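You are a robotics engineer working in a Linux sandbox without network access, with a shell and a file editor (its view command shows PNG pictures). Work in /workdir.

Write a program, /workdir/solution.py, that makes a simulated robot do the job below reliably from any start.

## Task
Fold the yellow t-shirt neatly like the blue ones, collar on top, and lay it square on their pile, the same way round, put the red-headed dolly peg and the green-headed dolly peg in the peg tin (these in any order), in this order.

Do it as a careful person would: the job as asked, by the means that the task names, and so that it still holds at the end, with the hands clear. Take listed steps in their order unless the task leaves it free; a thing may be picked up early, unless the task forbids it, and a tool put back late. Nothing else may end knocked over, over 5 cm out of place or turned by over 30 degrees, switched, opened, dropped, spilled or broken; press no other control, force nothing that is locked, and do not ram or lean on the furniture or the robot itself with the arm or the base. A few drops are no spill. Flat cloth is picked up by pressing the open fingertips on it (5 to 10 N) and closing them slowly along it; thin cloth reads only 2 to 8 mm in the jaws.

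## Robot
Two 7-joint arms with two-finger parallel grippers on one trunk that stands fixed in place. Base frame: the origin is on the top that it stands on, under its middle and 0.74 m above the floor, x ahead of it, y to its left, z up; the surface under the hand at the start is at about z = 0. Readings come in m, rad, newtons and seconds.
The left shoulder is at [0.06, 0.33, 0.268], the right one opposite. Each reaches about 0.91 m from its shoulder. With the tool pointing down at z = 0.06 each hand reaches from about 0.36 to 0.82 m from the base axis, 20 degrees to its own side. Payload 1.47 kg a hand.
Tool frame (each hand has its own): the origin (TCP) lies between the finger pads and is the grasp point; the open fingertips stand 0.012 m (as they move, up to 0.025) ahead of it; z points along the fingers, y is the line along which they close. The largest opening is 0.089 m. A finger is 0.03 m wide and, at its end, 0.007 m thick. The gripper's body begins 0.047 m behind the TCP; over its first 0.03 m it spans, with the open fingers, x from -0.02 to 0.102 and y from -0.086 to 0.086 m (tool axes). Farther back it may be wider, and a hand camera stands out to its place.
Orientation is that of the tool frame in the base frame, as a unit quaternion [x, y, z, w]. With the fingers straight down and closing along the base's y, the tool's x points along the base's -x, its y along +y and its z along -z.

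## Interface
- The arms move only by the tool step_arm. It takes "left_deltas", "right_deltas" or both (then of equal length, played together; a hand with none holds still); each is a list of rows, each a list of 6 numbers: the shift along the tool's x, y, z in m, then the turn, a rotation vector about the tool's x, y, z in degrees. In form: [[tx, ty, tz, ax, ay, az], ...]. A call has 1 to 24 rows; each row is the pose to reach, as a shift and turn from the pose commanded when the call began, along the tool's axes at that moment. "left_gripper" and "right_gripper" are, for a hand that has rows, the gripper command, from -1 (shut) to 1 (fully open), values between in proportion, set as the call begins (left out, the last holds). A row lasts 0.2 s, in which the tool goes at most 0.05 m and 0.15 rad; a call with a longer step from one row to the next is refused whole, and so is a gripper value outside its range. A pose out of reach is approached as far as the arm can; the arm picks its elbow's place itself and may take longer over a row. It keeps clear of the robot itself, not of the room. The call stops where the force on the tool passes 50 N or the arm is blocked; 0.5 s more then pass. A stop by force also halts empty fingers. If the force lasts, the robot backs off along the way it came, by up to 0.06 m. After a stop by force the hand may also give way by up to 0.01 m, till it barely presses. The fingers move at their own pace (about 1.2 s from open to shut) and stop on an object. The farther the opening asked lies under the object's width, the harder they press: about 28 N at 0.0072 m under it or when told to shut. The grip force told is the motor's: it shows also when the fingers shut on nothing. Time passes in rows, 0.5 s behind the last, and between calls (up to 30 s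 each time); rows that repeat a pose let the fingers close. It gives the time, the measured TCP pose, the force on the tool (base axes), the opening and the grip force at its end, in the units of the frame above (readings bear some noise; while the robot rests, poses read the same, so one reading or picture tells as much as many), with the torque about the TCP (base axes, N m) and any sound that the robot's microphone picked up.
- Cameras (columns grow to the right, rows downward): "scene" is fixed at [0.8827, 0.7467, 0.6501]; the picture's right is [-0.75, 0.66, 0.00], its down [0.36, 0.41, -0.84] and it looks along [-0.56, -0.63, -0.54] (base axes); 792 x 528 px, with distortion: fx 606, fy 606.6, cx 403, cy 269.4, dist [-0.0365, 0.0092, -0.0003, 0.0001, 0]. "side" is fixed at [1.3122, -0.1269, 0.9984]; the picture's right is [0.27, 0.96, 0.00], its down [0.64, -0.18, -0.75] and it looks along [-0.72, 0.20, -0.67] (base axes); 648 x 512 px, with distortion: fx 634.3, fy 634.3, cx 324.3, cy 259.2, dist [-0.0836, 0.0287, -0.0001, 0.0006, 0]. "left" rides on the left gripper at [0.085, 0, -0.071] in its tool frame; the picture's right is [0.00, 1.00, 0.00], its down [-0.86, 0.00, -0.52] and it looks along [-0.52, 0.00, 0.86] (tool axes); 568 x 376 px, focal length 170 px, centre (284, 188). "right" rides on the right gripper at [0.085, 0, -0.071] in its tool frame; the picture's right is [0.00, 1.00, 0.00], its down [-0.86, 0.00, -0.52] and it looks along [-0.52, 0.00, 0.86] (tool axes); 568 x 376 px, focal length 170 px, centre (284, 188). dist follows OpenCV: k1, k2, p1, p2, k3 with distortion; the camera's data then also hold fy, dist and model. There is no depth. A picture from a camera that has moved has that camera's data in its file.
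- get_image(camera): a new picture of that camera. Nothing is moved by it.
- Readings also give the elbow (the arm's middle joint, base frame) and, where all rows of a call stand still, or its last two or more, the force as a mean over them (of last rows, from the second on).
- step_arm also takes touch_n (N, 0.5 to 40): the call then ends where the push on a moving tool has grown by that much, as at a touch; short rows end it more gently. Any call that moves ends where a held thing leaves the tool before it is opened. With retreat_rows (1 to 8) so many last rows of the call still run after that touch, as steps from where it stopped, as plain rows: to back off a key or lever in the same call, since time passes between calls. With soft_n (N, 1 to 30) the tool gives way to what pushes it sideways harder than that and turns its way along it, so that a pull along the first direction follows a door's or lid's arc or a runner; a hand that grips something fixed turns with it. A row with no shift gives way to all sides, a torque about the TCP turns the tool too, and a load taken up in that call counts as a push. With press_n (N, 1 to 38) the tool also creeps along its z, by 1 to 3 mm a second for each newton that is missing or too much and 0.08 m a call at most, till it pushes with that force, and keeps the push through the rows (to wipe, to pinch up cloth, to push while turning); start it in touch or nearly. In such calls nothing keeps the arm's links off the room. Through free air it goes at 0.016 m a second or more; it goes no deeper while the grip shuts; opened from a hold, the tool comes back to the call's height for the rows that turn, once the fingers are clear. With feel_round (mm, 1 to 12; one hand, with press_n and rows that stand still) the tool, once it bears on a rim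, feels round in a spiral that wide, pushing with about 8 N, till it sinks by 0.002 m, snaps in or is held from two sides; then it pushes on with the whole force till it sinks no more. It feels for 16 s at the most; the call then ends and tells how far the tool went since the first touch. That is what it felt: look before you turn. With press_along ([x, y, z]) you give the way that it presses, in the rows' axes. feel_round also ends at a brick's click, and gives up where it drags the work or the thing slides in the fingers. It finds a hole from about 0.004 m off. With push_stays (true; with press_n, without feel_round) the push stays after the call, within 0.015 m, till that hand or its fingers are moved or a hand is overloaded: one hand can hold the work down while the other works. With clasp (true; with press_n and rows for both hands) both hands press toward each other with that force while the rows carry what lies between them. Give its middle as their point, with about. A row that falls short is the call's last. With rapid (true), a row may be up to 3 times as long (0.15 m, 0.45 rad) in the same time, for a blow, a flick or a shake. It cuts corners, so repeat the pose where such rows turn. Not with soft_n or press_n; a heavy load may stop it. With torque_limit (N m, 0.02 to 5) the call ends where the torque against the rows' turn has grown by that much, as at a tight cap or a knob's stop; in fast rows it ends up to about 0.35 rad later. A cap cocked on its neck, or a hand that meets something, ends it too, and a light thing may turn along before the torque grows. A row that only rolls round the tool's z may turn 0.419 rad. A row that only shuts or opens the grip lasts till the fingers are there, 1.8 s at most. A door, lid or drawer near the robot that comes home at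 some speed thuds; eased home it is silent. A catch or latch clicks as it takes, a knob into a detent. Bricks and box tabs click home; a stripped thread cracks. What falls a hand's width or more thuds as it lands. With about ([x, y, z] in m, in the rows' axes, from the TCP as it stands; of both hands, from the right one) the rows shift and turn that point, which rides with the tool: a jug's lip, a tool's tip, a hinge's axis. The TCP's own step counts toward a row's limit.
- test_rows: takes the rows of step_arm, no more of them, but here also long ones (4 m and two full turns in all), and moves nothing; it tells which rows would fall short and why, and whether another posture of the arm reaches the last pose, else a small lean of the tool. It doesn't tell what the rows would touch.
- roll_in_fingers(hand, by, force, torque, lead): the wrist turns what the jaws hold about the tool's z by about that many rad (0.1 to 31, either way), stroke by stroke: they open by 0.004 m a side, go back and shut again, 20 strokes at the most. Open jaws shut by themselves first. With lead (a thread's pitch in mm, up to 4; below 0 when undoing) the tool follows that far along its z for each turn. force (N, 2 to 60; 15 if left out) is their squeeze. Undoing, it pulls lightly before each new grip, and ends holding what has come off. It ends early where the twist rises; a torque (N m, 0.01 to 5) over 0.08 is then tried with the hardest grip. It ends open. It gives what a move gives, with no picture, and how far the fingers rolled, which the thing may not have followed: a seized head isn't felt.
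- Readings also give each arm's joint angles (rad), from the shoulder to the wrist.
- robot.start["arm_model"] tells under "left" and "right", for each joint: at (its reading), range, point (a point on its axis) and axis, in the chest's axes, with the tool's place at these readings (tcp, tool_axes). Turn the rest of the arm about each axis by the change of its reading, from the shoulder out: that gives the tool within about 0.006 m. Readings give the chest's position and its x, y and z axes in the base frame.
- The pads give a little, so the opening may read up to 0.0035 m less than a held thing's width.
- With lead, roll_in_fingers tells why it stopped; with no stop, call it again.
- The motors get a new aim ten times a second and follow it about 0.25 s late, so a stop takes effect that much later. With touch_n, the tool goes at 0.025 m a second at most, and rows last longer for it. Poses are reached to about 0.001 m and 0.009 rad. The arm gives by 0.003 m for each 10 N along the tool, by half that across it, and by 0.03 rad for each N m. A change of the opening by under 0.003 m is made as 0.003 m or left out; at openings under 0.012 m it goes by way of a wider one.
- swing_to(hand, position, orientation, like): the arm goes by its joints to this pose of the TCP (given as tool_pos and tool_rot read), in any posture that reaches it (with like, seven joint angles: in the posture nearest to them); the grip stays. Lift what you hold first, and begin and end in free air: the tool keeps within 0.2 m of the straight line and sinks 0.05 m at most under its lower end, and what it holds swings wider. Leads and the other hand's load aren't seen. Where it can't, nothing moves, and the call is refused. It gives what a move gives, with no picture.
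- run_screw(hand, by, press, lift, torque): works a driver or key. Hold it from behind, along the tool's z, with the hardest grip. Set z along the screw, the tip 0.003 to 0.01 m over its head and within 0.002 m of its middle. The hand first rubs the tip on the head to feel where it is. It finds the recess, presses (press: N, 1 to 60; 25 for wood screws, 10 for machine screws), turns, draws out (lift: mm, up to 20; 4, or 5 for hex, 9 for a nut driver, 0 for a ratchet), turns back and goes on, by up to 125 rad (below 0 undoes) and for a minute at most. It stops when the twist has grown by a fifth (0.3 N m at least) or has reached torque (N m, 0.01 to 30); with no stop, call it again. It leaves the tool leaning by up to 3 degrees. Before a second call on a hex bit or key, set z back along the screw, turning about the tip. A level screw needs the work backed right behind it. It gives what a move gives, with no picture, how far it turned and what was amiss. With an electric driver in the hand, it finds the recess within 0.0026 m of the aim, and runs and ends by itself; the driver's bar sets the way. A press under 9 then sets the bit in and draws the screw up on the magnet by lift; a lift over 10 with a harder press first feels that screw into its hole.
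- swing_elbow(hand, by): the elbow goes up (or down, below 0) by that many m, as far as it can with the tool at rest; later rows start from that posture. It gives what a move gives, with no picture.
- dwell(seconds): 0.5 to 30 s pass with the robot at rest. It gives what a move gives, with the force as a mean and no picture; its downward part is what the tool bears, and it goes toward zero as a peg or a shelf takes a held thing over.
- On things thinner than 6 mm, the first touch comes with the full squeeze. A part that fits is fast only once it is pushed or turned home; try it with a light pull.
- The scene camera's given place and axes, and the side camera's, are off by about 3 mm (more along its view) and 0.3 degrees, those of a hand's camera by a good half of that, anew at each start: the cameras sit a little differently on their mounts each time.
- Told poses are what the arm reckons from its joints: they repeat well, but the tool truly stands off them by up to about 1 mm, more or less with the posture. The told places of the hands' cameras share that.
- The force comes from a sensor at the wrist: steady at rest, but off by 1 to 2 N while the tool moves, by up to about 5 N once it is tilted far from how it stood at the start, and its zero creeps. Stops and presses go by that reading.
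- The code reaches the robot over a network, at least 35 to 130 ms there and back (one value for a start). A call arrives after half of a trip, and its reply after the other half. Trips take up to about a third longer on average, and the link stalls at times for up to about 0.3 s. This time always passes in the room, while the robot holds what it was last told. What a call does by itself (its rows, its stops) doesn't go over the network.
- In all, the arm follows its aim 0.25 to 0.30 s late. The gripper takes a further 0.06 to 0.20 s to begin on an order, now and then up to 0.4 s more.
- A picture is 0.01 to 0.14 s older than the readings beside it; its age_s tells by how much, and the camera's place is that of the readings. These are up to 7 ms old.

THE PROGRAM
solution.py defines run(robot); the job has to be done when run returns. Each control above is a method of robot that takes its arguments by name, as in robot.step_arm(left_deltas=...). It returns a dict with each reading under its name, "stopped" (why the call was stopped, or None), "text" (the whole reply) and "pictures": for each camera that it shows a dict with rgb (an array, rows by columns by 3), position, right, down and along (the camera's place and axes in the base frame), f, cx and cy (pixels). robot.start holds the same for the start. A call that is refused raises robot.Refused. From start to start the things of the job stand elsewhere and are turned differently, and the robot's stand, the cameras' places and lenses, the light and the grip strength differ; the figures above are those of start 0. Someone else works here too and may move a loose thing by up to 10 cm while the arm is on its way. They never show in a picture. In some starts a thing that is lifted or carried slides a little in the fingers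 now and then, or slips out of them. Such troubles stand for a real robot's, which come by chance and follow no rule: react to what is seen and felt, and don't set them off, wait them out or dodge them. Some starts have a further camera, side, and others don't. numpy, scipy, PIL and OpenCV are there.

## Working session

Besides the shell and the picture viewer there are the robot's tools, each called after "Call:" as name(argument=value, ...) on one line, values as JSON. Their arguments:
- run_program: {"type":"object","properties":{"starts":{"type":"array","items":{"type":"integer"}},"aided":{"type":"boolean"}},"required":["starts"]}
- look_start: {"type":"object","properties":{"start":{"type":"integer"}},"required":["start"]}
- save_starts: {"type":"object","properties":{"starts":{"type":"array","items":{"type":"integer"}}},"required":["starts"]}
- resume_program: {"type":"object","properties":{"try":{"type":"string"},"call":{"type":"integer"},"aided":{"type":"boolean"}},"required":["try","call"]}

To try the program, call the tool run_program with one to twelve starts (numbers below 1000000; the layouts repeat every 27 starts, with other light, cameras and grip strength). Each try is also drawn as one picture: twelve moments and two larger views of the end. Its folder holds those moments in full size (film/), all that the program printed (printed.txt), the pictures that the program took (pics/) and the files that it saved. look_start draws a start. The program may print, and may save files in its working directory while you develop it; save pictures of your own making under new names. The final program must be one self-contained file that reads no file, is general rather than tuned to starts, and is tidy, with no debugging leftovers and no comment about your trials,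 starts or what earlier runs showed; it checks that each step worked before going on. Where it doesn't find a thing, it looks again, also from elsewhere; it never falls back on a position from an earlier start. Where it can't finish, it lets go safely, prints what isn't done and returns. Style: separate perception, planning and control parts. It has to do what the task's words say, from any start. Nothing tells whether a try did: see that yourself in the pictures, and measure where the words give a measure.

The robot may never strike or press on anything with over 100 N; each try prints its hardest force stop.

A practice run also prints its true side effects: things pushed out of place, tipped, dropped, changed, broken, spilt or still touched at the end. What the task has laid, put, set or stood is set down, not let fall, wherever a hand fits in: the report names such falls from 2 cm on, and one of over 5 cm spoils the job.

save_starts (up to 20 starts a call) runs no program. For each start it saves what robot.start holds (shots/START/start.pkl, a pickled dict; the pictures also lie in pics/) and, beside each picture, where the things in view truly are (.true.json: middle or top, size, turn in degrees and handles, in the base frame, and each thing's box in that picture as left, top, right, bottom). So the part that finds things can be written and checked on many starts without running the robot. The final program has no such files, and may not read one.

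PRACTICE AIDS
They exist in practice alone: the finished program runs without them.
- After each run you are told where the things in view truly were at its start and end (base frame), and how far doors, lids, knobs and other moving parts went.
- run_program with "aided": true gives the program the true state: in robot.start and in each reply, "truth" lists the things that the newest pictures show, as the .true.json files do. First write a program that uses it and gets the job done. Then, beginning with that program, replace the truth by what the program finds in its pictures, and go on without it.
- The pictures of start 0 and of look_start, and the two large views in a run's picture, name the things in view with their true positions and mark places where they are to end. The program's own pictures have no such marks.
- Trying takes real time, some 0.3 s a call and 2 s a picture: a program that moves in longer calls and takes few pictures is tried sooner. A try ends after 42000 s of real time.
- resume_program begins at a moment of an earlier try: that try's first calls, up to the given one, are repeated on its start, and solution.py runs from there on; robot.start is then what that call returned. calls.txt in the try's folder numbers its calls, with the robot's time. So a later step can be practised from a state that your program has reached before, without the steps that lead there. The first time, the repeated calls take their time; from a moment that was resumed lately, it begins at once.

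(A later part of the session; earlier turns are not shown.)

```bash
cd /workdir && ls && diff -r src src_040; wc -l src/*.py; cat dev/a_side.py
```

```text
dev
pics
runs
shots
sol_033.py
sol_035.py
sol_040.py
solution.py
src
src_015
src_017
src_020
src_021
src_022
src_031
src_033
src_035
src_040
start0
tmp
diff -r src/3_planning.py src_040/3_planning.py
196c196
<         if space - HAND_ROOM[side] > min(edge - 0.019, (edge + half_width) / 2 + 0.011):
---
>         if space - HAND_ROOM[side] > min(edge - 0.019, (edge + half_width) / 2 + 0.023):
  102 src/1_geometry.py
  329 src/2_perception.py
  398 src/3_planning.py
  179 src/4_control.py
  421 src/5_job.py
 1429 total
def run(robot):
    r = Spy(robot); job = Job(r); arms = job.arms
    job.pile = Box(np.array([0.3285943098700332, 0.5132285024155453]), np.array([0.9988973260866202, 0.04694818353248951]), 0.2384265637594198, 0.20757932427870737)
    job.table_end = 0.522; job.hem_place = np.array([0.52, -0.020000000000000046]); job.tin = Box(np.array([0.242, 0.265]), direction(90), .125, .085)
    job.obstacles = np.array([[0.182, -0.35], [0.182, -0.348], [0.182, -0.346], [0.182, -0.344], [0.182, -0.342], [0.182, -0.34], [0.182, -0.338], [0.182, -0.336], [0.182, -0.334], [0.182, -0.332], [0.182, -0.33], [0.182, -0.328], [0.182, -0.326], [0.182, -0.324], [0.182, -0.322], [0.182, -0.32], [0.182, -0.318], [0.182, -0.316], [0.182, -0.314], [0.182, -0.312], [0.182, -0.31], [0.182, -0.308], [0.182, -0.306], [0.182, -0.304], [0.182, -0.302], [0.182, -0.3], [0.182, -0.298], [0.182, -0.296], [0.182, -0.294], [0.182, -0.292], [0.182, -0.29], [0.182, -0.288], [0.182, -0.286], [0.182, -0.284], [0.182, -0.282], [0.182, -0.28], [0.182, -0.278], [0.182, -0.276], [0.182, 0.25], [0.182, 0.252], [0.182, 0.254], [0.182, 0.256], [0.182, 0.258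], [0.182, 0.26], [0.182, 0.262], [0.182, 0.264], [0.182, 0.266], [0.182, 0.268], [0.182, 0.27], [0.182, 0.272], [0.182, 0.274], [0.182, 0.276], [0.182, 0.278], [0.182, 0.28], [0.182, 0.282], [0.182, 0.284], [0.182, 0.286], [0.182, 0.288], [0.182, 0.29], [0.182, 0.292], [0.182, 0.294], [0.182, 0.296], [0.182, 0.298], [0.182, 0.3], [0.182, 0.302], [0.182, 0.304], [0.182, 0.306], [0.182, 0.308], [0.182, 0.31], [0.182, 0.312], [0.182, 0.314], [0.182, 0.316], [0.182, 0.318], [0.182, 0.32], [0.182, 0.322], [0.182, 0.324], [0.182, 0.326], [0.182, 0.328], [0.182, 0.33], [0.182, 0.332], [0.182, 0.334], [0.182, 0.336], [0.182, 0.338], [0.182, 0.34], [0.182, 0.342], [0.182, 0.344], [0.182, 0.346], [0.182, 0.348], [0.184, -0.276], [0.184, -0.274], [0.184, 0.246], [0.184, 0.248], [0.184, 0.25], [0.186, -0.274], [0.186, 0.242], [0.186, 0.244], [0.186, 0.246], [0.188, -0.274], [0.188, -0.272], [0.188, 0.24], [0.188, 0.242], [0.19, -0.272], [0.19, -0.27], [0.19, 0.234], [0.19, 0.236], [0.19, 0.238], [0.19, 0.24], [0.192, -0.27], [0.192, -0.268], [0.192, 0.208], [0.192, 0.21], [0.192, 0.212], [0.192, 0.214], [0.192, 0.216], [0.192, 0.218], [0.192, 0.22], [0.192, 0.222], [0.192, 0.224], [0.192, 0.226], [0.192, 0.228], [0.192, 0.23], [0.192, 0.232], [0.192, 0.234], [0.194, -0.268], [0.194, 0.206], [0.194, 0.208], [0.196, -0.268], [0.196, -0.266], [0.196, 0.204], [0.196, 0.206], [0.198, -0.266], [0.198, 0.204], [0.2, -0.266], [0.2, -0.264], [0.2, 0.202], [0.2, 0.204], [0.202, -0.264], [0.202, 0.202], [0.204, -0.264], [0.204, 0.202], [0.206, -0.264], [0.206, 0.202], [0.208, -0.264], [0.208, -0.262], [0.208, 0.202], [0.21, -0.262], [0.21, 0.202], [0.212, -0.262], [0.212, 0.202], [0.214, -0.264], [0.214, -0.262], [0.214, 0.202], [0.216, -0.264], [0.216, 0.202], [0.218, -0.264], [0.218, 0.202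], [0.22, -0.264], [0.22, 0.202], [0.222, -0.264], [0.222, 0.202], [0.224, -0.264], [0.224, 0.202], [0.226, -0.264], [0.226, 0.202], [0.228, -0.264], [0.228, 0.202], [0.23, -0.264], [0.23, 0.202], [0.232, -0.266], [0.232, -0.264], [0.232, 0.202], [0.234, -0.266], [0.234, 0.202], [0.236, -0.266], [0.236, 0.202], [0.238, -0.266], [0.238, 0.202], [0.24, -0.266], [0.24, 0.202], [0.242, -0.266], [0.242, 0.202], [0.244, -0.266], [0.244, 0.202], [0.246, -0.268], [0.246, -0.266], [0.246, 0.202], [0.248, -0.268], [0.248, 0.202], [0.25, -0.268], [0.25, 0.202], [0.252, -0.268], [0.252, 0.202], [0.254, -0.268], [0.254, 0.202], [0.256, -0.27], [0.256, -0.268], [0.256, 0.202], [0.258, -0.27], [0.258, 0.202], [0.26, -0.27], [0.26, 0.202], [0.262, -0.27], [0.262, 0.202], [0.264, -0.27], [0.264, 0.202], [0.266, -0.27], [0.266, 0.202], [0.268, -0.27], [0.268, 0.202], [0.27, -0.272], [0.27, -0.27], [0.27, 0.202], [0.272, -0.272], [0.272, 0.202], [0.274, -0.272], [0.274, 0.202], [0.276, -0.272], [0.276, 0.202], [0.278, -0.274], [0.278, -0.272], [0.278, 0.202], [0.28, -0.274], [0.28, 0.202], [0.28, 0.344], [0.28, 0.346], [0.28, 0.348], [0.282, -0.274], [0.282, 0.202], [0.282, 0.342], [0.282, 0.344], [0.284, -0.274], [0.284, 0.202], [0.284, 0.342], [0.286, -0.276], [0.286, -0.274], [0.286, 0.202], [0.286, 0.34], [0.286, 0.342], [0.288, -0.276], [0.288, 0.202], [0.288, 0.34], [0.29, -0.276], [0.29, 0.202], [0.29, 0.204], [0.29, 0.34], [0.292, -0.276], [0.292, 0.204], [0.292, 0.34], [0.294, -0.276], [0.294, 0.204], [0.294, 0.34], [0.296, -0.276], [0.296, 0.204], [0.296, 0.34], [0.298, -0.276], [0.298, 0.204], [0.298, 0.34], [0.3, -0.276], [0.3, 0.204], [0.3, 0.34], [0.302, -0.276], [0.302, 0.204], [0.302, 0.34], [0.304, -0.276], [0.304, 0.204], [0.304, 0.34], [0.306, -0.276], [0.306, 0.204], [0.306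, 0.34], [0.308, -0.276], [0.308, 0.204], [0.308, 0.34], [0.308, 0.342], [0.31, -0.276], [0.31, 0.204], [0.31, 0.342], [0.31, 0.344], [0.312, -0.278], [0.312, -0.276], [0.312, 0.204], [0.312, 0.344], [0.314, -0.278], [0.314, 0.204], [0.314, 0.344], [0.314, 0.346], [0.316, -0.278], [0.316, 0.204], [0.316, 0.346], [0.316, 0.348], [0.318, -0.278], [0.318, 0.204], [0.318, 0.348], [0.32, -0.28], [0.32, -0.278], [0.32, 0.204], [0.32, 0.348], [0.322, -0.28], [0.322, 0.204], [0.322, 0.348], [0.324, -0.28], [0.324, 0.204], [0.324, 0.348], [0.326, -0.28], [0.326, 0.204], [0.326, 0.348], [0.328, -0.28], [0.328, 0.204], [0.328, 0.346], [0.328, 0.348], [0.33, -0.28], [0.33, 0.204], [0.33, 0.346], [0.332, -0.28], [0.332, 0.204], [0.332, 0.346], [0.334, -0.28], [0.334, 0.204], [0.334, 0.346], [0.336, -0.282], [0.336, -0.28], [0.336, 0.204], [0.336, 0.346], [0.338, -0.282], [0.338, 0.204], [0.338, 0.346], [0.34, -0.282], [0.34, 0.204], [0.34, 0.346], [0.342, -0.282], [0.342, 0.204], [0.342, 0.346], [0.344, -0.284], [0.344, -0.282], [0.344, 0.204], [0.344, 0.346], [0.346, -0.284], [0.346, 0.204], [0.346, 0.344], [0.346, 0.346], [0.348, -0.284], [0.348, 0.204], [0.348, 0.344], [0.35, -0.284], [0.35, 0.204], [0.35, 0.344], [0.352, -0.284], [0.352, 0.204], [0.352, 0.344], [0.354, -0.284], [0.354, 0.204], [0.354, 0.344], [0.356, -0.284], [0.356, 0.204], [0.356, 0.344], [0.358, -0.284], [0.358, 0.204], [0.358, 0.344], [0.36, -0.284], [0.36, 0.204], [0.36, 0.344], [0.362, -0.284], [0.362, 0.204], [0.362, 0.342], [0.362, 0.344], [0.364, -0.284], [0.364, 0.204], [0.364, 0.342], [0.366, -0.284], [0.366, 0.204], [0.366, 0.342], [0.368, -0.284], [0.368, 0.204], [0.368, 0.342], [0.37, -0.284], [0.37, 0.204], [0.37, 0.342], [0.372, -0.284], [0.372, 0.204], [0.372, 0.342], [0.374, -0.286], [0.374, -0.284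], [0.374, 0.204], [0.374, 0.342], [0.376, -0.286], [0.376, 0.204], [0.376, 0.342], [0.378, -0.286], [0.378, 0.204], [0.378, 0.342], [0.38, -0.288], [0.38, -0.286], [0.38, 0.204], [0.38, 0.342], [0.382, -0.288], [0.382, 0.204], [0.382, 0.342], [0.384, -0.288], [0.384, 0.204], [0.384, 0.342], [0.386, -0.288], [0.386, 0.204], [0.386, 0.342], [0.388, -0.288], [0.388, 0.204], [0.388, 0.342], [0.39, -0.288], [0.39, 0.204], [0.39, 0.342], [0.392, -0.288], [0.392, 0.204], [0.392, 0.342], [0.394, -0.288], [0.394, 0.204], [0.394, 0.342], [0.396, -0.288], [0.396, 0.204], [0.396, 0.342], [0.398, -0.288], [0.398, 0.204], [0.398, 0.342], [0.4, -0.288], [0.4, 0.204], [0.4, 0.342], [0.402, -0.29], [0.402, -0.288], [0.402, 0.204], [0.402, 0.342], [0.404, -0.29], [0.404, 0.204], [0.404, 0.342], [0.406, -0.292], [0.406, -0.29], [0.406, 0.204], [0.406, 0.342], [0.408, -0.292], [0.408, 0.204], [0.408, 0.342], [0.41, -0.292], [0.41, 0.204], [0.41, 0.342], [0.412, -0.292], [0.412, 0.204], [0.412, 0.342], [0.414, -0.294], [0.414, -0.292], [0.414, 0.204], [0.414, 0.238], [0.414, 0.24], [0.414, 0.242], [0.414, 0.244], [0.414, 0.246], [0.414, 0.342], [0.416, -0.294], [0.416, 0.204], [0.416, 0.238], [0.416, 0.246], [0.416, 0.248], [0.416, 0.342], [0.418, -0.294], [0.418, 0.204], [0.418, 0.238], [0.418, 0.248], [0.418, 0.25], [0.418, 0.342], [0.42, -0.294], [0.42, 0.204], [0.42, 0.238], [0.42, 0.25], [0.42, 0.342], [0.422, -0.294], [0.422, 0.204], [0.422, 0.238], [0.422, 0.24], [0.422, 0.25], [0.422, 0.342], [0.424, -0.294], [0.424, 0.204], [0.424, 0.24], [0.424, 0.242], [0.424, 0.25], [0.424, 0.342], [0.426, -0.294], [0.426, 0.204], [0.426, 0.242], [0.426, 0.25], [0.426, 0.342], [0.428, -0.294], [0.428, 0.204], [0.428, 0.242], [0.428, 0.244], [0.428, 0.246], [0.428, 0.248], [0.428, 0.25], [0.428,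 0.342], [0.43, -0.294], [0.43, 0.204], [0.43, 0.342], [0.432, -0.296], [0.432, -0.294], [0.432, 0.204], [0.432, 0.342], [0.434, -0.296], [0.434, 0.204], [0.434, 0.342], [0.436, -0.296], [0.436, 0.204], [0.436, 0.342], [0.438, -0.296], [0.438, 0.204], [0.438, 0.342], [0.44, -0.296], [0.44, 0.204], [0.44, 0.342], [0.442, -0.296], [0.442, 0.204], [0.442, 0.34], [0.442, 0.342], [0.444, -0.296], [0.444, 0.204], [0.444, 0.34], [0.446, -0.298], [0.446, -0.296], [0.446, 0.204], [0.446, 0.206], [0.446, 0.302], [0.446, 0.304], [0.446, 0.306], [0.446, 0.308], [0.446, 0.31], [0.446, 0.312], [0.446, 0.314], [0.446, 0.316], [0.446, 0.318], [0.446, 0.32], [0.446, 0.322], [0.446, 0.324], [0.446, 0.326], [0.446, 0.328], [0.446, 0.33], [0.446, 0.332], [0.446, 0.334], [0.446, 0.336], [0.446, 0.338], [0.446, 0.34], [0.448, -0.298], [0.448, 0.206], [0.448, 0.208], [0.448, 0.262], [0.448, 0.264], [0.448, 0.266], [0.448, 0.268], [0.448, 0.27], [0.448, 0.272], [0.448, 0.274], [0.448, 0.276], [0.448, 0.278], [0.448, 0.28], [0.448, 0.282], [0.448, 0.284], [0.448, 0.286], [0.448, 0.288], [0.448, 0.29], [0.448, 0.292], [0.448, 0.294], [0.448, 0.296], [0.448, 0.298], [0.448, 0.3], [0.448, 0.302], [0.45, -0.298], [0.45, 0.208], [0.45, 0.21], [0.45, 0.212], [0.45, 0.214], [0.45, 0.216], [0.45, 0.218], [0.45, 0.22], [0.45, 0.222], [0.45, 0.224], [0.45, 0.26], [0.45, 0.262], [0.452, -0.298], [0.452, 0.224], [0.452, 0.226], [0.452, 0.228], [0.452, 0.26], [0.454, -0.298], [0.454, 0.228], [0.454, 0.26], [0.456, -0.3], [0.456, -0.298], [0.456, 0.228], [0.456, 0.23], [0.456, 0.26], [0.458, -0.302], [0.458, -0.3], [0.458, 0.23], [0.458, 0.26], [0.46, -0.302], [0.46, 0.23], [0.46, 0.26], [0.462, -0.304], [0.462, -0.302], [0.462, 0.23], [0.462, 0.26], [0.464, -0.308], [0.464, -0.306], [0.464, -0.304], [0.464,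 0.23], [0.464, 0.232], [0.464, 0.26], [0.466, -0.31], [0.466, -0.308], [0.466, 0.232], [0.466, 0.26], [0.468, -0.312], [0.468, -0.31], [0.468, 0.232], [0.468, 0.26], [0.468, 0.262], [0.47, -0.316], [0.47, -0.314], [0.47, -0.312], [0.47, 0.232], [0.47, 0.262], [0.472, -0.318], [0.472, -0.316], [0.472, 0.232], [0.472, 0.262], [0.474, -0.322], [0.474, -0.32], [0.474, -0.318], [0.474, 0.232], [0.474, 0.234], [0.474, 0.262], [0.476, -0.324], [0.476, -0.322], [0.476, 0.234], [0.476, 0.262], [0.478, -0.328], [0.478, -0.326], [0.478, -0.324], [0.478, 0.234], [0.478, 0.236], [0.478, 0.262], [0.478, 0.264], [0.48, -0.33], [0.48, -0.328], [0.48, 0.236], [0.48, 0.264], [0.482, -0.332], [0.482, -0.33], [0.482, 0.236], [0.482, 0.264], [0.484, -0.336], [0.484, -0.334], [0.484, -0.332], [0.484, 0.236], [0.484, 0.264], [0.486, -0.338], [0.486, -0.336], [0.486, 0.236], [0.486, 0.238], [0.486, 0.264], [0.488, -0.34], [0.488, -0.338], [0.488, 0.238], [0.488, 0.264], [0.488, 0.266], [0.49, -0.344], [0.49, -0.342], [0.49, -0.34], [0.49, 0.238], [0.49, 0.24], [0.49, 0.266], [0.492, -0.348], [0.492, -0.346], [0.492, -0.344], [0.492, 0.24], [0.492, 0.266], [0.494, -0.35], [0.494, -0.348], [0.494, 0.24], [0.494, 0.266], [0.496, 0.24], [0.496, 0.242], [0.496, 0.244], [0.496, 0.246], [0.496, 0.248], [0.496, 0.25], [0.496, 0.252], [0.496, 0.254], [0.496, 0.256], [0.496, 0.258], [0.496, 0.26], [0.496, 0.262], [0.496, 0.264], [0.496, 0.266]])
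    job.cloth_place = np.array([0.305, -0.02]); job.cloth_is_wide = True
    job.cloth = _F['find_cloth'](robot.start['pictures']['right'], 0.005)
    print('result', job.fold_side(-1), job.fold_side(1), job.achieve(lambda cloth: find_packet(cloth) is not None, job.fold_in_half))
```

```bash
cd /workdir && cat src/1_geometry.py src/3_planning.py
```

```text
"""Fold the yellow t-shirt, lay it on the pile of blue ones, then put both dolly pegs in the tin.

The shirt is stretched out by its sleeves, laid flat on its front by its hem, folded in from both
sides and then in half, turned round on the table, and carried to the pile with both hands.

Lengths are metres in the base frame, angles are degrees. A pose is the array
[x, y, z, yaw, lean_x, lean_y]: the tool turned by yaw about the vertical and then tipped from
straight down, so that its fingers point along the lean. The fingers close across the yaw, and the
hand's camera sits on the side opposite to it.
"""
from dataclasses import dataclass

import cv2
import numpy as np
from scipy import ndimage, stats
from scipy.spatial.transform import Rotation

HANDS = ('left', 'right')
SHOULDER = {'left': np.array([0.06, 0.33, 0.268]), 'right': np.array([0.06, -0.33, 0.268])}
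AHEAD = np.array([1.0, 0.0])
FULL_OPENING = 0.089
FINGERTIP = 0.025  # how far the nearly shut fingertips stand ahead of the tool's origin
GRIPPER_ROW = 310  # below this row, a hand camera's picture shows the gripper's white body

SHIRT_LENGTH, SHIRT_WIDTH, COLLAR_WIDTH = 0.437, 0.32, 0.104
PRINT_TO_COLLAR = 0.158
FOLD_LOSS = 0.027  # the length of cloth that goes into the round of a thick fold
PILE_TOP, PILE_AREA = 0.05, 0.041
TIN_LENGTH, TIN_WIDTH, TIN_RIM, TIN_FLOOR = 0.125, 0.085, 0.053, 0.012
PEG_LENGTH, PEG_WIDTH, PEG_HEIGHT = 0.09, 0.016, 0.016
PEG_HEAD = 0.037  # from a peg's middle to that of its head
PEG_COLOURS = ('red', 'green')


class Trouble(Exception):
    """A step did not work out."""


# ======================================================================================= geometry

def unit(vector):
    return np.asarray(vector, float) / np.linalg.norm(vector)


def heading(vector):
    return float(np.degrees(np.arctan2(vector[1], vector[0])))


def direction(angle):
    return np.array([np.cos(np.radians(angle)), np.sin(np.radians(angle))])


def left_of(vector):
    return np.array([-vector[1], vector[0]])


def near_angle(angle, reference, period=360):
    """The equivalent of an angle that lies nearest to the reference."""
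    return reference + (angle - reference + period / 2) % period - period / 2


@dataclass
class Box:
    """A level rectangle; its length runs along the axis."""
    centre: np.ndarray
    axis: np.ndarray
    length: float
    width: float

    def at(self, along, across=0.0):
        return self.centre + along * self.axis + across * left_of(self.axis)

    def local(self, points):
        return (points - self.centre) @ np.array([self.axis, left_of(self.axis)]).T

    def distance(self, points):
        """Distance from the outline, negative inside."""
        beyond = np.abs(self.local(points)) - [self.length / 2, self.width / 2]
        return np.linalg.norm(np.maximum(beyond, 0), axis=-1) + np.minimum(beyond.max(axis=-1), 0)


def pose(xy, z, yaw, lean=(0, 0)):
    return np.array([xy[0], xy[1], z, yaw, lean[0], lean[1]], float)


def shifted(start, xy=(0, 0), z=0.0):
    return start + pose(xy, z, 0)


def lean_rotation(lean):
    return Rotation.from_rotvec([lean[1], -lean[0], 0], degrees=True)


def orientation(tool):
    fingers_down = Rotation.from_euler('y', 180, degrees=True)
    return lean_rotation(tool[4:]) * Rotation.from_euler('z', tool[3], degrees=True) * fingers_down


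def bearing(hand, xy):
    return heading(xy[:2] - SHOULDER[hand][:2])


# ======================================================================================= planning
# Heights here are those of the fingertips. A way maps each hand that moves to its list of poses.

NARROW, MEDIUM, WIDE = 0.03, 0.035, 0.045  # openings for pinching cloth
SHOULDER_OPENING, PEG_OPENING = 0.042, 0.028
PINCH_HEIGHT = 0.006
PEG_CARRY_HEIGHT = TIN_RIM + 0.07  # clears the rim even with a peg that hangs by its end
PEG_HOVER_HEIGHT = TIN_RIM + 0.022
GRIP_SPAN = 0.14  # between the hands on the shoulders
HEM_INSET = 0.038  # from the hem to the grip that folds a side in
# The room that a pinch needs beside the low things on the left (1) and the basket on the right (-1):
HAND_ROOM = {1: 0.04, -1: 0.076}  # with the jaws opening toward them
FLAT_ROOM = {1: 0.018, -1: 0.048}  # with the hand's flat side toward them


def finger_axis(lean):
    tip = np.radians(np.hypot(*lean))
    return np.append(np.radians(lean) * np.sinc(tip / np.pi), -np.cos(tip))


def tips_at(xy, z, yaw, lean=(0, 0)):
    """The pose that puts the fingertips at a place."""
    return pose(xy, z, yaw, lean) - np.append(FINGERTIP * finger_axis(lean), [0, 0, 0])


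def tips_of(tool):
    return tool[:3] + FINGERTIP * finger_axis(tool[4:])


def strain(hand, tool):
    """How far the wrist would lie outside the range that the arm covers well; 0 within it."""
    fingers = finger_axis(tool[4:])
    flange = tool[:3] - 0.247 * fingers - SHOULDER[hand]
    outward = flange * [1, 1, 0]
    span = np.linalg.norm(flange - 0.076 * unit(outward - (outward @ fingers) * fingers))
    return max(span - 0.642, 0.148 - span, 0.165 - np.linalg.norm(outward), 0.0)


def easiest(hand, options):
    """The first of the poses that is within reach, or else the one that is nearest to it."""
    tried = []
    for tool in options:
        tried.append(tool)
        if strain(hand, tool) == 0:
            return tool
    return min(tried, key=lambda tool: strain(hand, tool))


def reaching(hand, xy, z, yaw, lean=(0, 0)):
    """Fingertips at a place, leaned from or toward the shoulder as far as the arm's reach asks for."""
    outward = direction(bearing(hand, xy))
    radial = np.dot(lean, outward)
    sideways = lean - radial * outward
    is_far = np.linalg.norm(xy - SHOULDER[hand][:2]) > 0.45
    leans = np.arange(radial, 66, 1.5) if is_far else np.arange(radial, -36, -1.5)
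    fade = 15 if is_far else np.inf
    return easiest(hand, (tips_at(xy, z, yaw, tip * outward + sideways * max(0, 1 - abs(tip - radial) / fade))
                          for tip in leans))


def pinching(hand, xy, yaw, tip=0, surface=0.0):
    """A pose just over flat cloth. It only tips about the line of closing, so that both fingers bear."""
    tips = sorted(range(-25, 23), key=lambda other: abs(other - tip))
    return easiest(hand, (tips_at(xy, surface + PINCH_HEIGHT + 0.015 * abs(np.sin(np.radians(tip))), yaw,
                                  tip * direction(yaw)) for tip in tips))


def raised(hand, tool, rise):
    """The pose lifted, and drawn in toward the shoulder if it would get out of reach."""
    lifted = shifted(tool, z=rise)
    return shifted(lifted, min(0, strain(hand, tool) - strain(hand, lifted)) * direction(bearing(hand, tool)))


def usable_yaw(hand, xy, yaw):
    """The nearest yaw that keeps the wrist's last joint off its stop."""
    return bearing(hand, xy) + np.clip((yaw - bearing(hand, xy)) % 360, 20, 340)


def overhead(hand, xy, wide=False):
    """A pose from which the hand's camera looks down on a place."""
    return reaching(hand, xy - 0.03 * AHEAD, 0.335 if wide else 0.25, 180, (15 if wide else 22, 0))


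def aside(hand, others):
    """A waiting pose that leaves the other hand room for its poses."""
    side = 1 if hand == 'left' else -1
    y = side * max([0.05 * side + 0.25] + [side * tool[1] + 0.3 for tool in others])
    return pose((0.35, y), 0.27, 180)


def as_way(moments):
    """Turns a list of simultaneous poses into a way."""
    return {hand: [moment[hand] for moment in moments] for hand in moments[0]}


def apart(axis, distance):
    """A shift for each hand, out to its own side of an axis."""
    return {'left': distance * left_of(axis), 'right': -distance * left_of(axis)}


def room(obstacles, origin, way, half_width=0.05):
    """How far it is from the origin to the first obstacle in a lane along the given way."""
    along, across = Box(origin, way, 0, 0).local(obstacles).T
    return along[(along > 0) & (np.abs(across) < half_width)].min(initial=0.4)


def plan_hem_place(table_end, obstacles):
    """Where the middle of the hem goes so that the flat shirt is clear of things and well within reach."""
    def merit(hem):
        body = Box(hem - SHIRT_LENGTH / 2 * AHEAD, AHEAD, SHIRT_LENGTH, SHIRT_WIDTH)
        sleeves = Box(hem - [0.31, 0.012], AHEAD, 0.17, 0.455)  # with room for the hand on the basket's side
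        clearance = min(body.distance(obstacles).min(initial=0.032) - 0.012, sleeves.distance(obstacles).min(initial=0.02))
        grips = [pinching('right', hem - [0.335, 0.185], 180), pinching('left', hem - [HEM_INSET, 0.15], 180)]
        cramp = sum(strain(hand, grip) + 0.0005 * np.hypot(*grip[4:]) for hand, grip in zip(HANDS[::-1], grips))
        return (clearance - cramp - max(0.0, hem[0] + 0.04 - table_end) - 0.05 * abs(hem[1] + 0.04)
                - 0.1 * abs(hem[0] - 0.545))

    return max((np.array([x, y]) for x in (0.52, 0.53, 0.545, 0.56) for y in np.arange(-0.12, 0.041, 0.01)), key=merit)


def plan_stretch_lane(hem, obstacles):
    """The y along which the shirt is first laid down. It tends to hang a little left of the hands."""
    left, right = (room(obstacles, hem - 0.08 * AHEAD, side * left_of(AHEAD), 0.13) for side in (1, -1))
    beside_hand = room(obstacles, np.array([0.29, hem[1]]), -left_of(AHEAD), 0.09)
    return max(hem[1] + (left - right) / 2 - 0.02, hem[1] - beside_hand + 0.245, -0.1)


def plan_sleeve_grip(hand, tip, outward):
    """A pinch on a corner that sticks out of the heap, and the pose from which the hand slides in."""
    depth, turn, run_up = (0.038, 180, 0.05) if hand == 'left' else (0.022, -90, 0.005)
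    xy = tip - depth * outward
    grip = pinching(hand, xy, usable_yaw(hand, xy, heading(outward) + turn))
    return grip, shifted(grip, run_up * outward, 0.014)


def is_cramped(grip, obstacles):
    """Whether the right hand lacks the room for a grip, so near to its shoulder, the trunk or the basket."""
    return (strain('right', grip) > 0 or np.linalg.norm(grip[:2]) < 0.15
            or np.linalg.norm(obstacles - grip[:2], axis=1).min(initial=1) < 0.085)


def side_by_side(x, y, z, span, yaws=(180, 180), lean=(0, 0)):
    return {hand: reaching(hand, np.array([x, y + side * span / 2]), z, yaw, lean)
            for hand, side, yaw in zip(HANDS, (1, -1), yaws)}


def plan_lift_by_sleeves(grips, y, yaws):
    """Lifts the heap clear, a little toward the open, and hangs it up between the hands."""
    hung, lifted = side_by_side(0.42, y, 0.335, 0.36, yaws), {}
    for hand, grip in grips.items():
        lifted[hand] = reaching(hand, (0.8 * tips_of(grip) + 0.2 * tips_of(hung[hand]))[:2], 0.145, grip[3])
    return as_way([lifted, hung])


def plan_lay_by_sleeves(y, span, table_end, tin, yaws):
    """Lowers the hanging shirt toward the robot, so that it lands on its front with the hem far."""
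    back = max(0.0, 0.53 - table_end)
    low = TIN_RIM + 0.008 if tin.distance(np.array([0.26 - back, y + span / 2 - 0.025])) < 0.035 else 0.045
    profile = ((0.585, 0.305, 15, 0), (0.535, 0.245, 10, 0), (0.33, 0.075, 0, 0), (0.24, low, 0, 0.06))
    return as_way([side_by_side(x - back, y, z, span - slack, yaws, (lean, 0)) for x, z, lean, slack in profile])


def plan_hem_grips(hem, obstacles):
    """Grips on both ends of the hem, or as near to them as there is room, and their distances from its middle."""
    middle, grips, reaches = hem.at(-0.017), {}, []
    for hand, side in zip(HANDS, (1, -1)):
        outward = side * left_of(hem.axis)
        reaches.append(min(hem.width / 2 - NARROW / 2, room(obstacles, middle, outward) - HAND_ROOM[side]))
        grips[hand] = pinching(hand, middle + reaches[-1] * outward, heading(hem.axis) + 180)
    return grips, reaches


def plan_lay_by_hem(hem, span):
    """Lowers the shirt that hangs by its hem away from the robot, so that the collar lands near."""
    profile = ((0.43, 0.405), (0.39, 0.355), (0.09, 0.065), (0.02, 0.01))
    return as_way([side_by_side(hem[0] - back, hem[1], z, span) for back, z in profile])


def turn_over(start, end, low):
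    """Share of the way, place and height along which a flap is turned over without being pulled."""
    radius = np.linalg.norm(end - start) / 2
    profile = ((0.2, 0.55, 0.004), (0.5, 0.87, 0.007), (0.8, 0.52, 0.014), (1, 0, 0.02), (1, 0, low))
    return [(share, start + share * (end - start), rise * radius + extra) for share, rise, extra in profile]


def plan_side_fold(cloth, body, side, half_width, table_end, obstacles):
    """Grips on the sleeve and the hem of one side (1 is left), the way that folds them in, and the strokes after it."""
    outward = side * left_of(body.axis)
    hem_inset = max(HEM_INSET, body.at(body.length / 2, side * SHIRT_WIDTH / 2)[0] - table_end + 0.03)
    places = (0.1 - body.length / 2, body.length / 2 - hem_inset)
    grips, way, strokes = {}, {}, {}
    for hand, along in zip(HANDS[::side], places):
        middle = body.at(along)
        edge, space = extent(cloth.points, middle, outward), room(obstacles, middle, outward)
        # What lies beyond the grip is not turned over, and has to end up inside the strip all the same.
        if space - HAND_ROOM[side] > min(edge - 0.019, (edge + half_width) / 2 + 0.011):
            grip = min(edge - 0.011, space - HAND_ROOM[side])
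            yaw, tip, loss, inset, stroke = heading(body.axis) + 180, 0, 0.031, 0.005, 0.03
        else:
            grip = min(edge - 0.015, space - FLAT_ROOM[side])
            yaw, tip, loss, inset, stroke = heading(outward), 8, 0.07, 0.022, 0.0
        end = min(2 * half_width - grip + loss, half_width - (edge - grip) - inset)
        grips[hand] = pinching(hand, middle + grip * outward, yaw, tip)
        way[hand] = [tips_at(xy, z, yaw, grips[hand][4:])
                     for _, xy, z in turn_over(middle + grip * outward, middle + end * outward, 0.016)]
        strokes[hand] = -np.clip(end + 0.01, 0, stroke) * outward
    return grips, way, strokes


def plan_half_fold(cloth, body, length):
    """Grips on both shoulders, and the way that lays them over the hem for a packet of this length."""
    shoulders, hem = (np.clip(cross_section(cloth, body, along)[0], -0.015, 0.015)
                      for along in (0.05 - body.length / 2, body.length / 2 - 0.04))
    lanes = {hand: body.at(0, shoulders + side * GRIP_SPAN / 2) for hand, side in zip(HANDS, (1, -1))}
    depth = np.mean([extent(cloth.points, lane, -body.axis) for lane in lanes.values()]) - SHOULDER_OPENING / 2 + 0.003
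    tail = body.length / 2 - depth + SHOULDER_OPENING / 2
    end = (2 * length - body.length / 2 - tail + 0.01) * body.axis + (hem - shoulders) * left_of(body.axis)
    # The jaws lie along the slope of the shoulders; the hands lean alike, to keep clear of each other.
    yaws = {'left': heading(body.axis) + 250, 'right': heading(body.axis) + 110}
    grips = {'right': pinching('right', lanes['right'] - depth * body.axis, yaws['right'], 4)}
    grips['left'] = pinching('left', lanes['left'] - depth * body.axis, yaws['left'],
                             max(4, 2 - grips['right'][4:] @ direction(yaws['right'])))
    way = {}
    for hand, side in zip(HANDS, (1, -1)):
        way[hand] = []
        for share, xy, z in turn_over(lanes[hand] - depth * body.axis, lanes[hand] + end, 0.014):
            yaw = yaws[hand] + 40 * side * share
            tip = (1 - share) * grips[hand][4:] @ direction(yaws[hand]) + 6 * share
            way[hand].append(reaching(hand, xy, z, yaw, tip * direction(yaw) - 15 * max(0, 2 * share - 1) * body.axis))
    return grips, way


def plan_spin(packet, goal):
    """A press on the middle of the packet, and the way that slides it to the goal and turns it there."""
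    turn = near_angle(heading(goal.axis) - heading(packet.axis), 0)
    yaw = near_angle(heading(packet.axis) + turn / 2, bearing('right', packet.centre) + 180, 180) - turn / 2
    way = [tips_at(goal.centre, 0.0, yaw + share * turn) for share in (0.15, 0.6, 1)]
    return tips_at(packet.centre, 0.0, yaw), way


class Carry:
    """Takes the packet by both sides, just inside the hem that is hidden underneath, and lays it down elsewhere.

    The pinched ridges stiffen the packet, so that its fold hangs DROOP below the hands and well over LEAD ahead.
    """

    HIGH, DROOP, LEAD = 0.2, 0.09, 0.058
    SHALLOW_BITE, DEEP_BITE = 0.0275, 0.046

    def __init__(self, cloth, packet, hem_width, least_bite):
        self.packet = packet
        self.top = top_length(cloth, packet)
        self.hang = SHIRT_LENGTH - FOLD_LOSS - self.top - 0.024  # from the fold to the grips
        offset, width = cross_section(cloth, packet, packet.length / 2 - self.hang)
        self.middle = packet.at(packet.length / 2 - self.hang, offset)
        # The jaws meet this far inside the edges: the narrower the hem, the deeper they have to reach for it.
        self.bite = min(max((width - hem_width) / 2 + 0.026, least_bite), self.DEEP_BITE)
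        self.span, self.opening = width - 2 * self.bite, self.bite + 0.0175
        # Each hand moves in as it shuts and out as it opens, so that the cloth between them is neither strained nor rucked.
        self.inward = self.bite + 0.006 - self.opening / 2

    def beside(self, middle, axis, z, wider=0.0, lean=8):
        """Both hands on either side of a place, leaning apart so as to keep clear of each other."""
        lean = max(lean, 8 + 280 * (0.12 - self.span))
        return {hand: reaching(hand, middle + (self.span / 2 + wider) * outward, z, heading(axis) + 180, -lean * outward)
                for hand, outward in apart(axis, 1).items()}

    def pair(self, middle, axis, z):
        """Both hands beside a place, or as much short of it as the arms' utmost reach asks for."""
        for short in np.arange(0, 0.1, 0.002):
            poses = self.beside(middle - short * axis, axis, z)
            if all(strain(hand, tool) < 0.006 for hand, tool in poses.items()):
                break
        return poses

    def grips(self):
        """The outer fingers stand on the table beside the packet, to scoop up all of its layers."""
        return self.beside(self.middle, self.packet.axis, 0.01, self.inward, 13)

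    def squeeze(self):
        return apart(self.packet.axis, -self.inward)

    def spread(self, place):
        return apart(place.axis, self.inward + 0.008)

    def lift(self):
        return as_way([self.pair(self.middle + ahead * self.packet.axis, self.packet.axis, z)
                       for ahead, z in ((0.03, self.DROOP), (0.07, self.HIGH))])

    def goal_on(self, pile):
        """The middle of the pile, less what the packet slides on, or as near to it as the right arm can set the fold down."""
        wanted = pile.at(self.top / 2 - self.LEAD)
        reached = tips_of(self.pair(wanted, pile.axis, PILE_TOP + self.DROOP)['right'])[:2]
        return Box(pile.at(min(-0.004, (reached - wanted) @ pile.axis + 0.019)), pile.axis, 0, 0)

    def cross(self, start, goal):
        """From a place in the air to where the fold hangs just beyond its place on the goal."""
        end = goal.at(self.top / 2 - self.LEAD)
        return as_way([self.pair(start + share * (end - start), goal.axis, self.HIGH) for share in np.linspace(0, 1, 7)[1:]])

    def lay(self, goal, surface):
        """Sets the fold down and draws the packet out flat, until it lies centred on the goal."""
        profile = ((self.LEAD, self.DROOP), (self.hang - 0.024, 0.05), (self.hang - 0.008, 0.028), (self.hang - 0.003, 0.012))
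        return as_way([self.pair(goal.at(self.top / 2 - back), goal.axis, surface + rise) for back, rise in profile])


def misfit(cloth, packet, pile):
    """How far the packet overhangs the pile and falls short of its edges at the worst, and the shift that centres it."""
    half = np.array([pile.length, pile.width]) / 2
    low, high = np.percentile(pile.local(cloth.points), [0.3, 99.7], axis=0)
    low[0] = min(low[0], pile.local(packet.at(packet.length / 2 - top_length(cloth, packet)))[0])
    beyond = np.append(high - half, -low - half)
    return beyond.max(), -beyond.min(), pile.centre - pile.at(*(low + high) / 2)


def plan_corner_stroke(cloth, pile):
    """The poses that stroke out the ruck behind a corner of the fold that has landed short, or None if neither has."""
    middle = pile.local(cloth.points)[:, 1].mean()
    reach = {side: extent(cloth.points, pile.at(0, middle + side * 0.072), pile.axis) for side in (1, -1)}
    side = min(reach, key=reach.get)
    lag = reach[-side] - reach[side]
    if not 0.009 < lag < 0.05 or reach[side] > pile.length / 2 - 0.018:
        return None
    start = pile.at(reach[side] - 0.05, middle + side * 0.055)
    end = start + min(1.8 * lag, 0.035) * pile.axis
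    return [reaching('left', xy, PILE_TOP + rise, heading(pile.axis) + 180)
            for xy, rise in ((start, 0.09), (start, 0.018), (end, 0.018), (end, 0.09))]


def plan_tug(cloth, packet, shift):
    """A pinch round the closed edge that leads when the packet on the pile is shifted, and the way that pulls it."""
    outward = max((packet.axis, left_of(packet.axis), -left_of(packet.axis)), key=lambda edge: edge @ shift)
    if outward @ shift < max(0.01, 0.6 * np.linalg.norm(shift)):
        return None
    xy = packet.centre + (extent(cloth.points, packet.centre, outward) - WIDE / 2 + 0.004) * outward
    grip = pinching('left', xy, near_angle(heading(outward) + 90, 135, 180), surface=PILE_TOP + 0.004)
    pull = shift - 0.004 * outward
    return {'left': grip}, {'left': [shifted(grip, z=0.016), shifted(grip, pull, 0.016), shifted(grip, pull, 0.004)]}


def over_peg(peg, z, slide=0.0):
    """The left hand across a peg, its camera turned away from the pile; the peg's middle lies the slide beyond the tips."""
    yaw = near_angle(heading(peg.axis), max(115, bearing('left', peg.centre) + 115), 180)
    return reaching('left', peg.centre - slide * direction(yaw), z, yaw)


def round_pile(pile):
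    """Where the fingers cannot go down without the knuckles brushing a shirt that lies on the pile."""
    return Box(pile.centre, pile.axis, pile.length + 0.04, pile.width + 0.04)


def finger_room(peg, things):
    """The room that the open fingers have on both sides of a peg; negative if they would land on one of the things."""
    fingers = np.array([peg.at(along, across) for along in (-0.016, 0, 0.016) for across in (-0.03, -0.016, 0.016, 0.03)])
    return min(thing.distance(fingers).min() for thing in things)


def plan_peg_draw(peg, things, table_end):
    """For a peg that is hemmed in: a press on its open side, and the shift that draws it clear. Else None."""
    def moved(shift):
        return Box(peg.centre + shift, peg.axis, peg.length, peg.width)

    def gaps(shift):
        spine = np.linspace(peg.at(-peg.length / 2), peg.at(peg.length / 2), 7) + shift
        return np.array([thing.distance(spine).min() for thing in things])

    def is_open(shift):
        return (peg.centre[0] + shift[0] < max(peg.centre[0], table_end - 0.06)
                and all((gaps(share * shift) > np.minimum(gaps(0), 0.012) - 0.002).all() for share in (0.25, 0.5, 0.75, 1)))

    if finger_room(peg, things) > 0:
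        return None
    for distance in (0.02, 0.035, 0.05, 0.07):
        shifts = filter(is_open, distance * direction(np.arange(0, 360, 15)).T)
        shift = max(shifts, key=lambda shift: finger_room(moved(shift), things), default=None)
        if shift is not None and finger_room(moved(shift), things) > 0.012:
            sides = [peg.at(0, across) for across in (-0.008, 0.008)]
            open_side = max(sides, key=lambda xy: min(thing.distance(xy) for thing in things))
            return Box(open_side, left_of(peg.axis), 0, 0), shift
    return None


def plan_peg_rest(free, clearance, hem, pile, tin):
    """A place on the bare table near the tin where a peg is in nobody's way, or None."""
    reach = np.linalg.norm(free - SHOULDER['left'][:2], axis=1)
    good = (clearance > 0.052) & (reach > 0.23) & (reach < 0.62) & (pile.distance(free) > 0.08)
    good &= np.abs(free[:, 1] - hem[1]) > 0.3
    if not good.any():
        return None
    return Box(free[good][tin.distance(free[good]).argmin()], left_of(AHEAD), PEG_LENGTH, PEG_WIDTH)


def plan_peg_bed(tin, taken, shift):
    """Where a peg passes the tin's rim, near the middle, and where it is laid: to one side, away from one that lies there."""
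    side = -tin.local(taken[0] if taken else SHOULDER['left'][:2])[1]
    return [Box(tin.at(shift, np.copysign(across, side)), tin.axis, PEG_LENGTH, PEG_WIDTH) for across in (0.006, 0.0135)]
```

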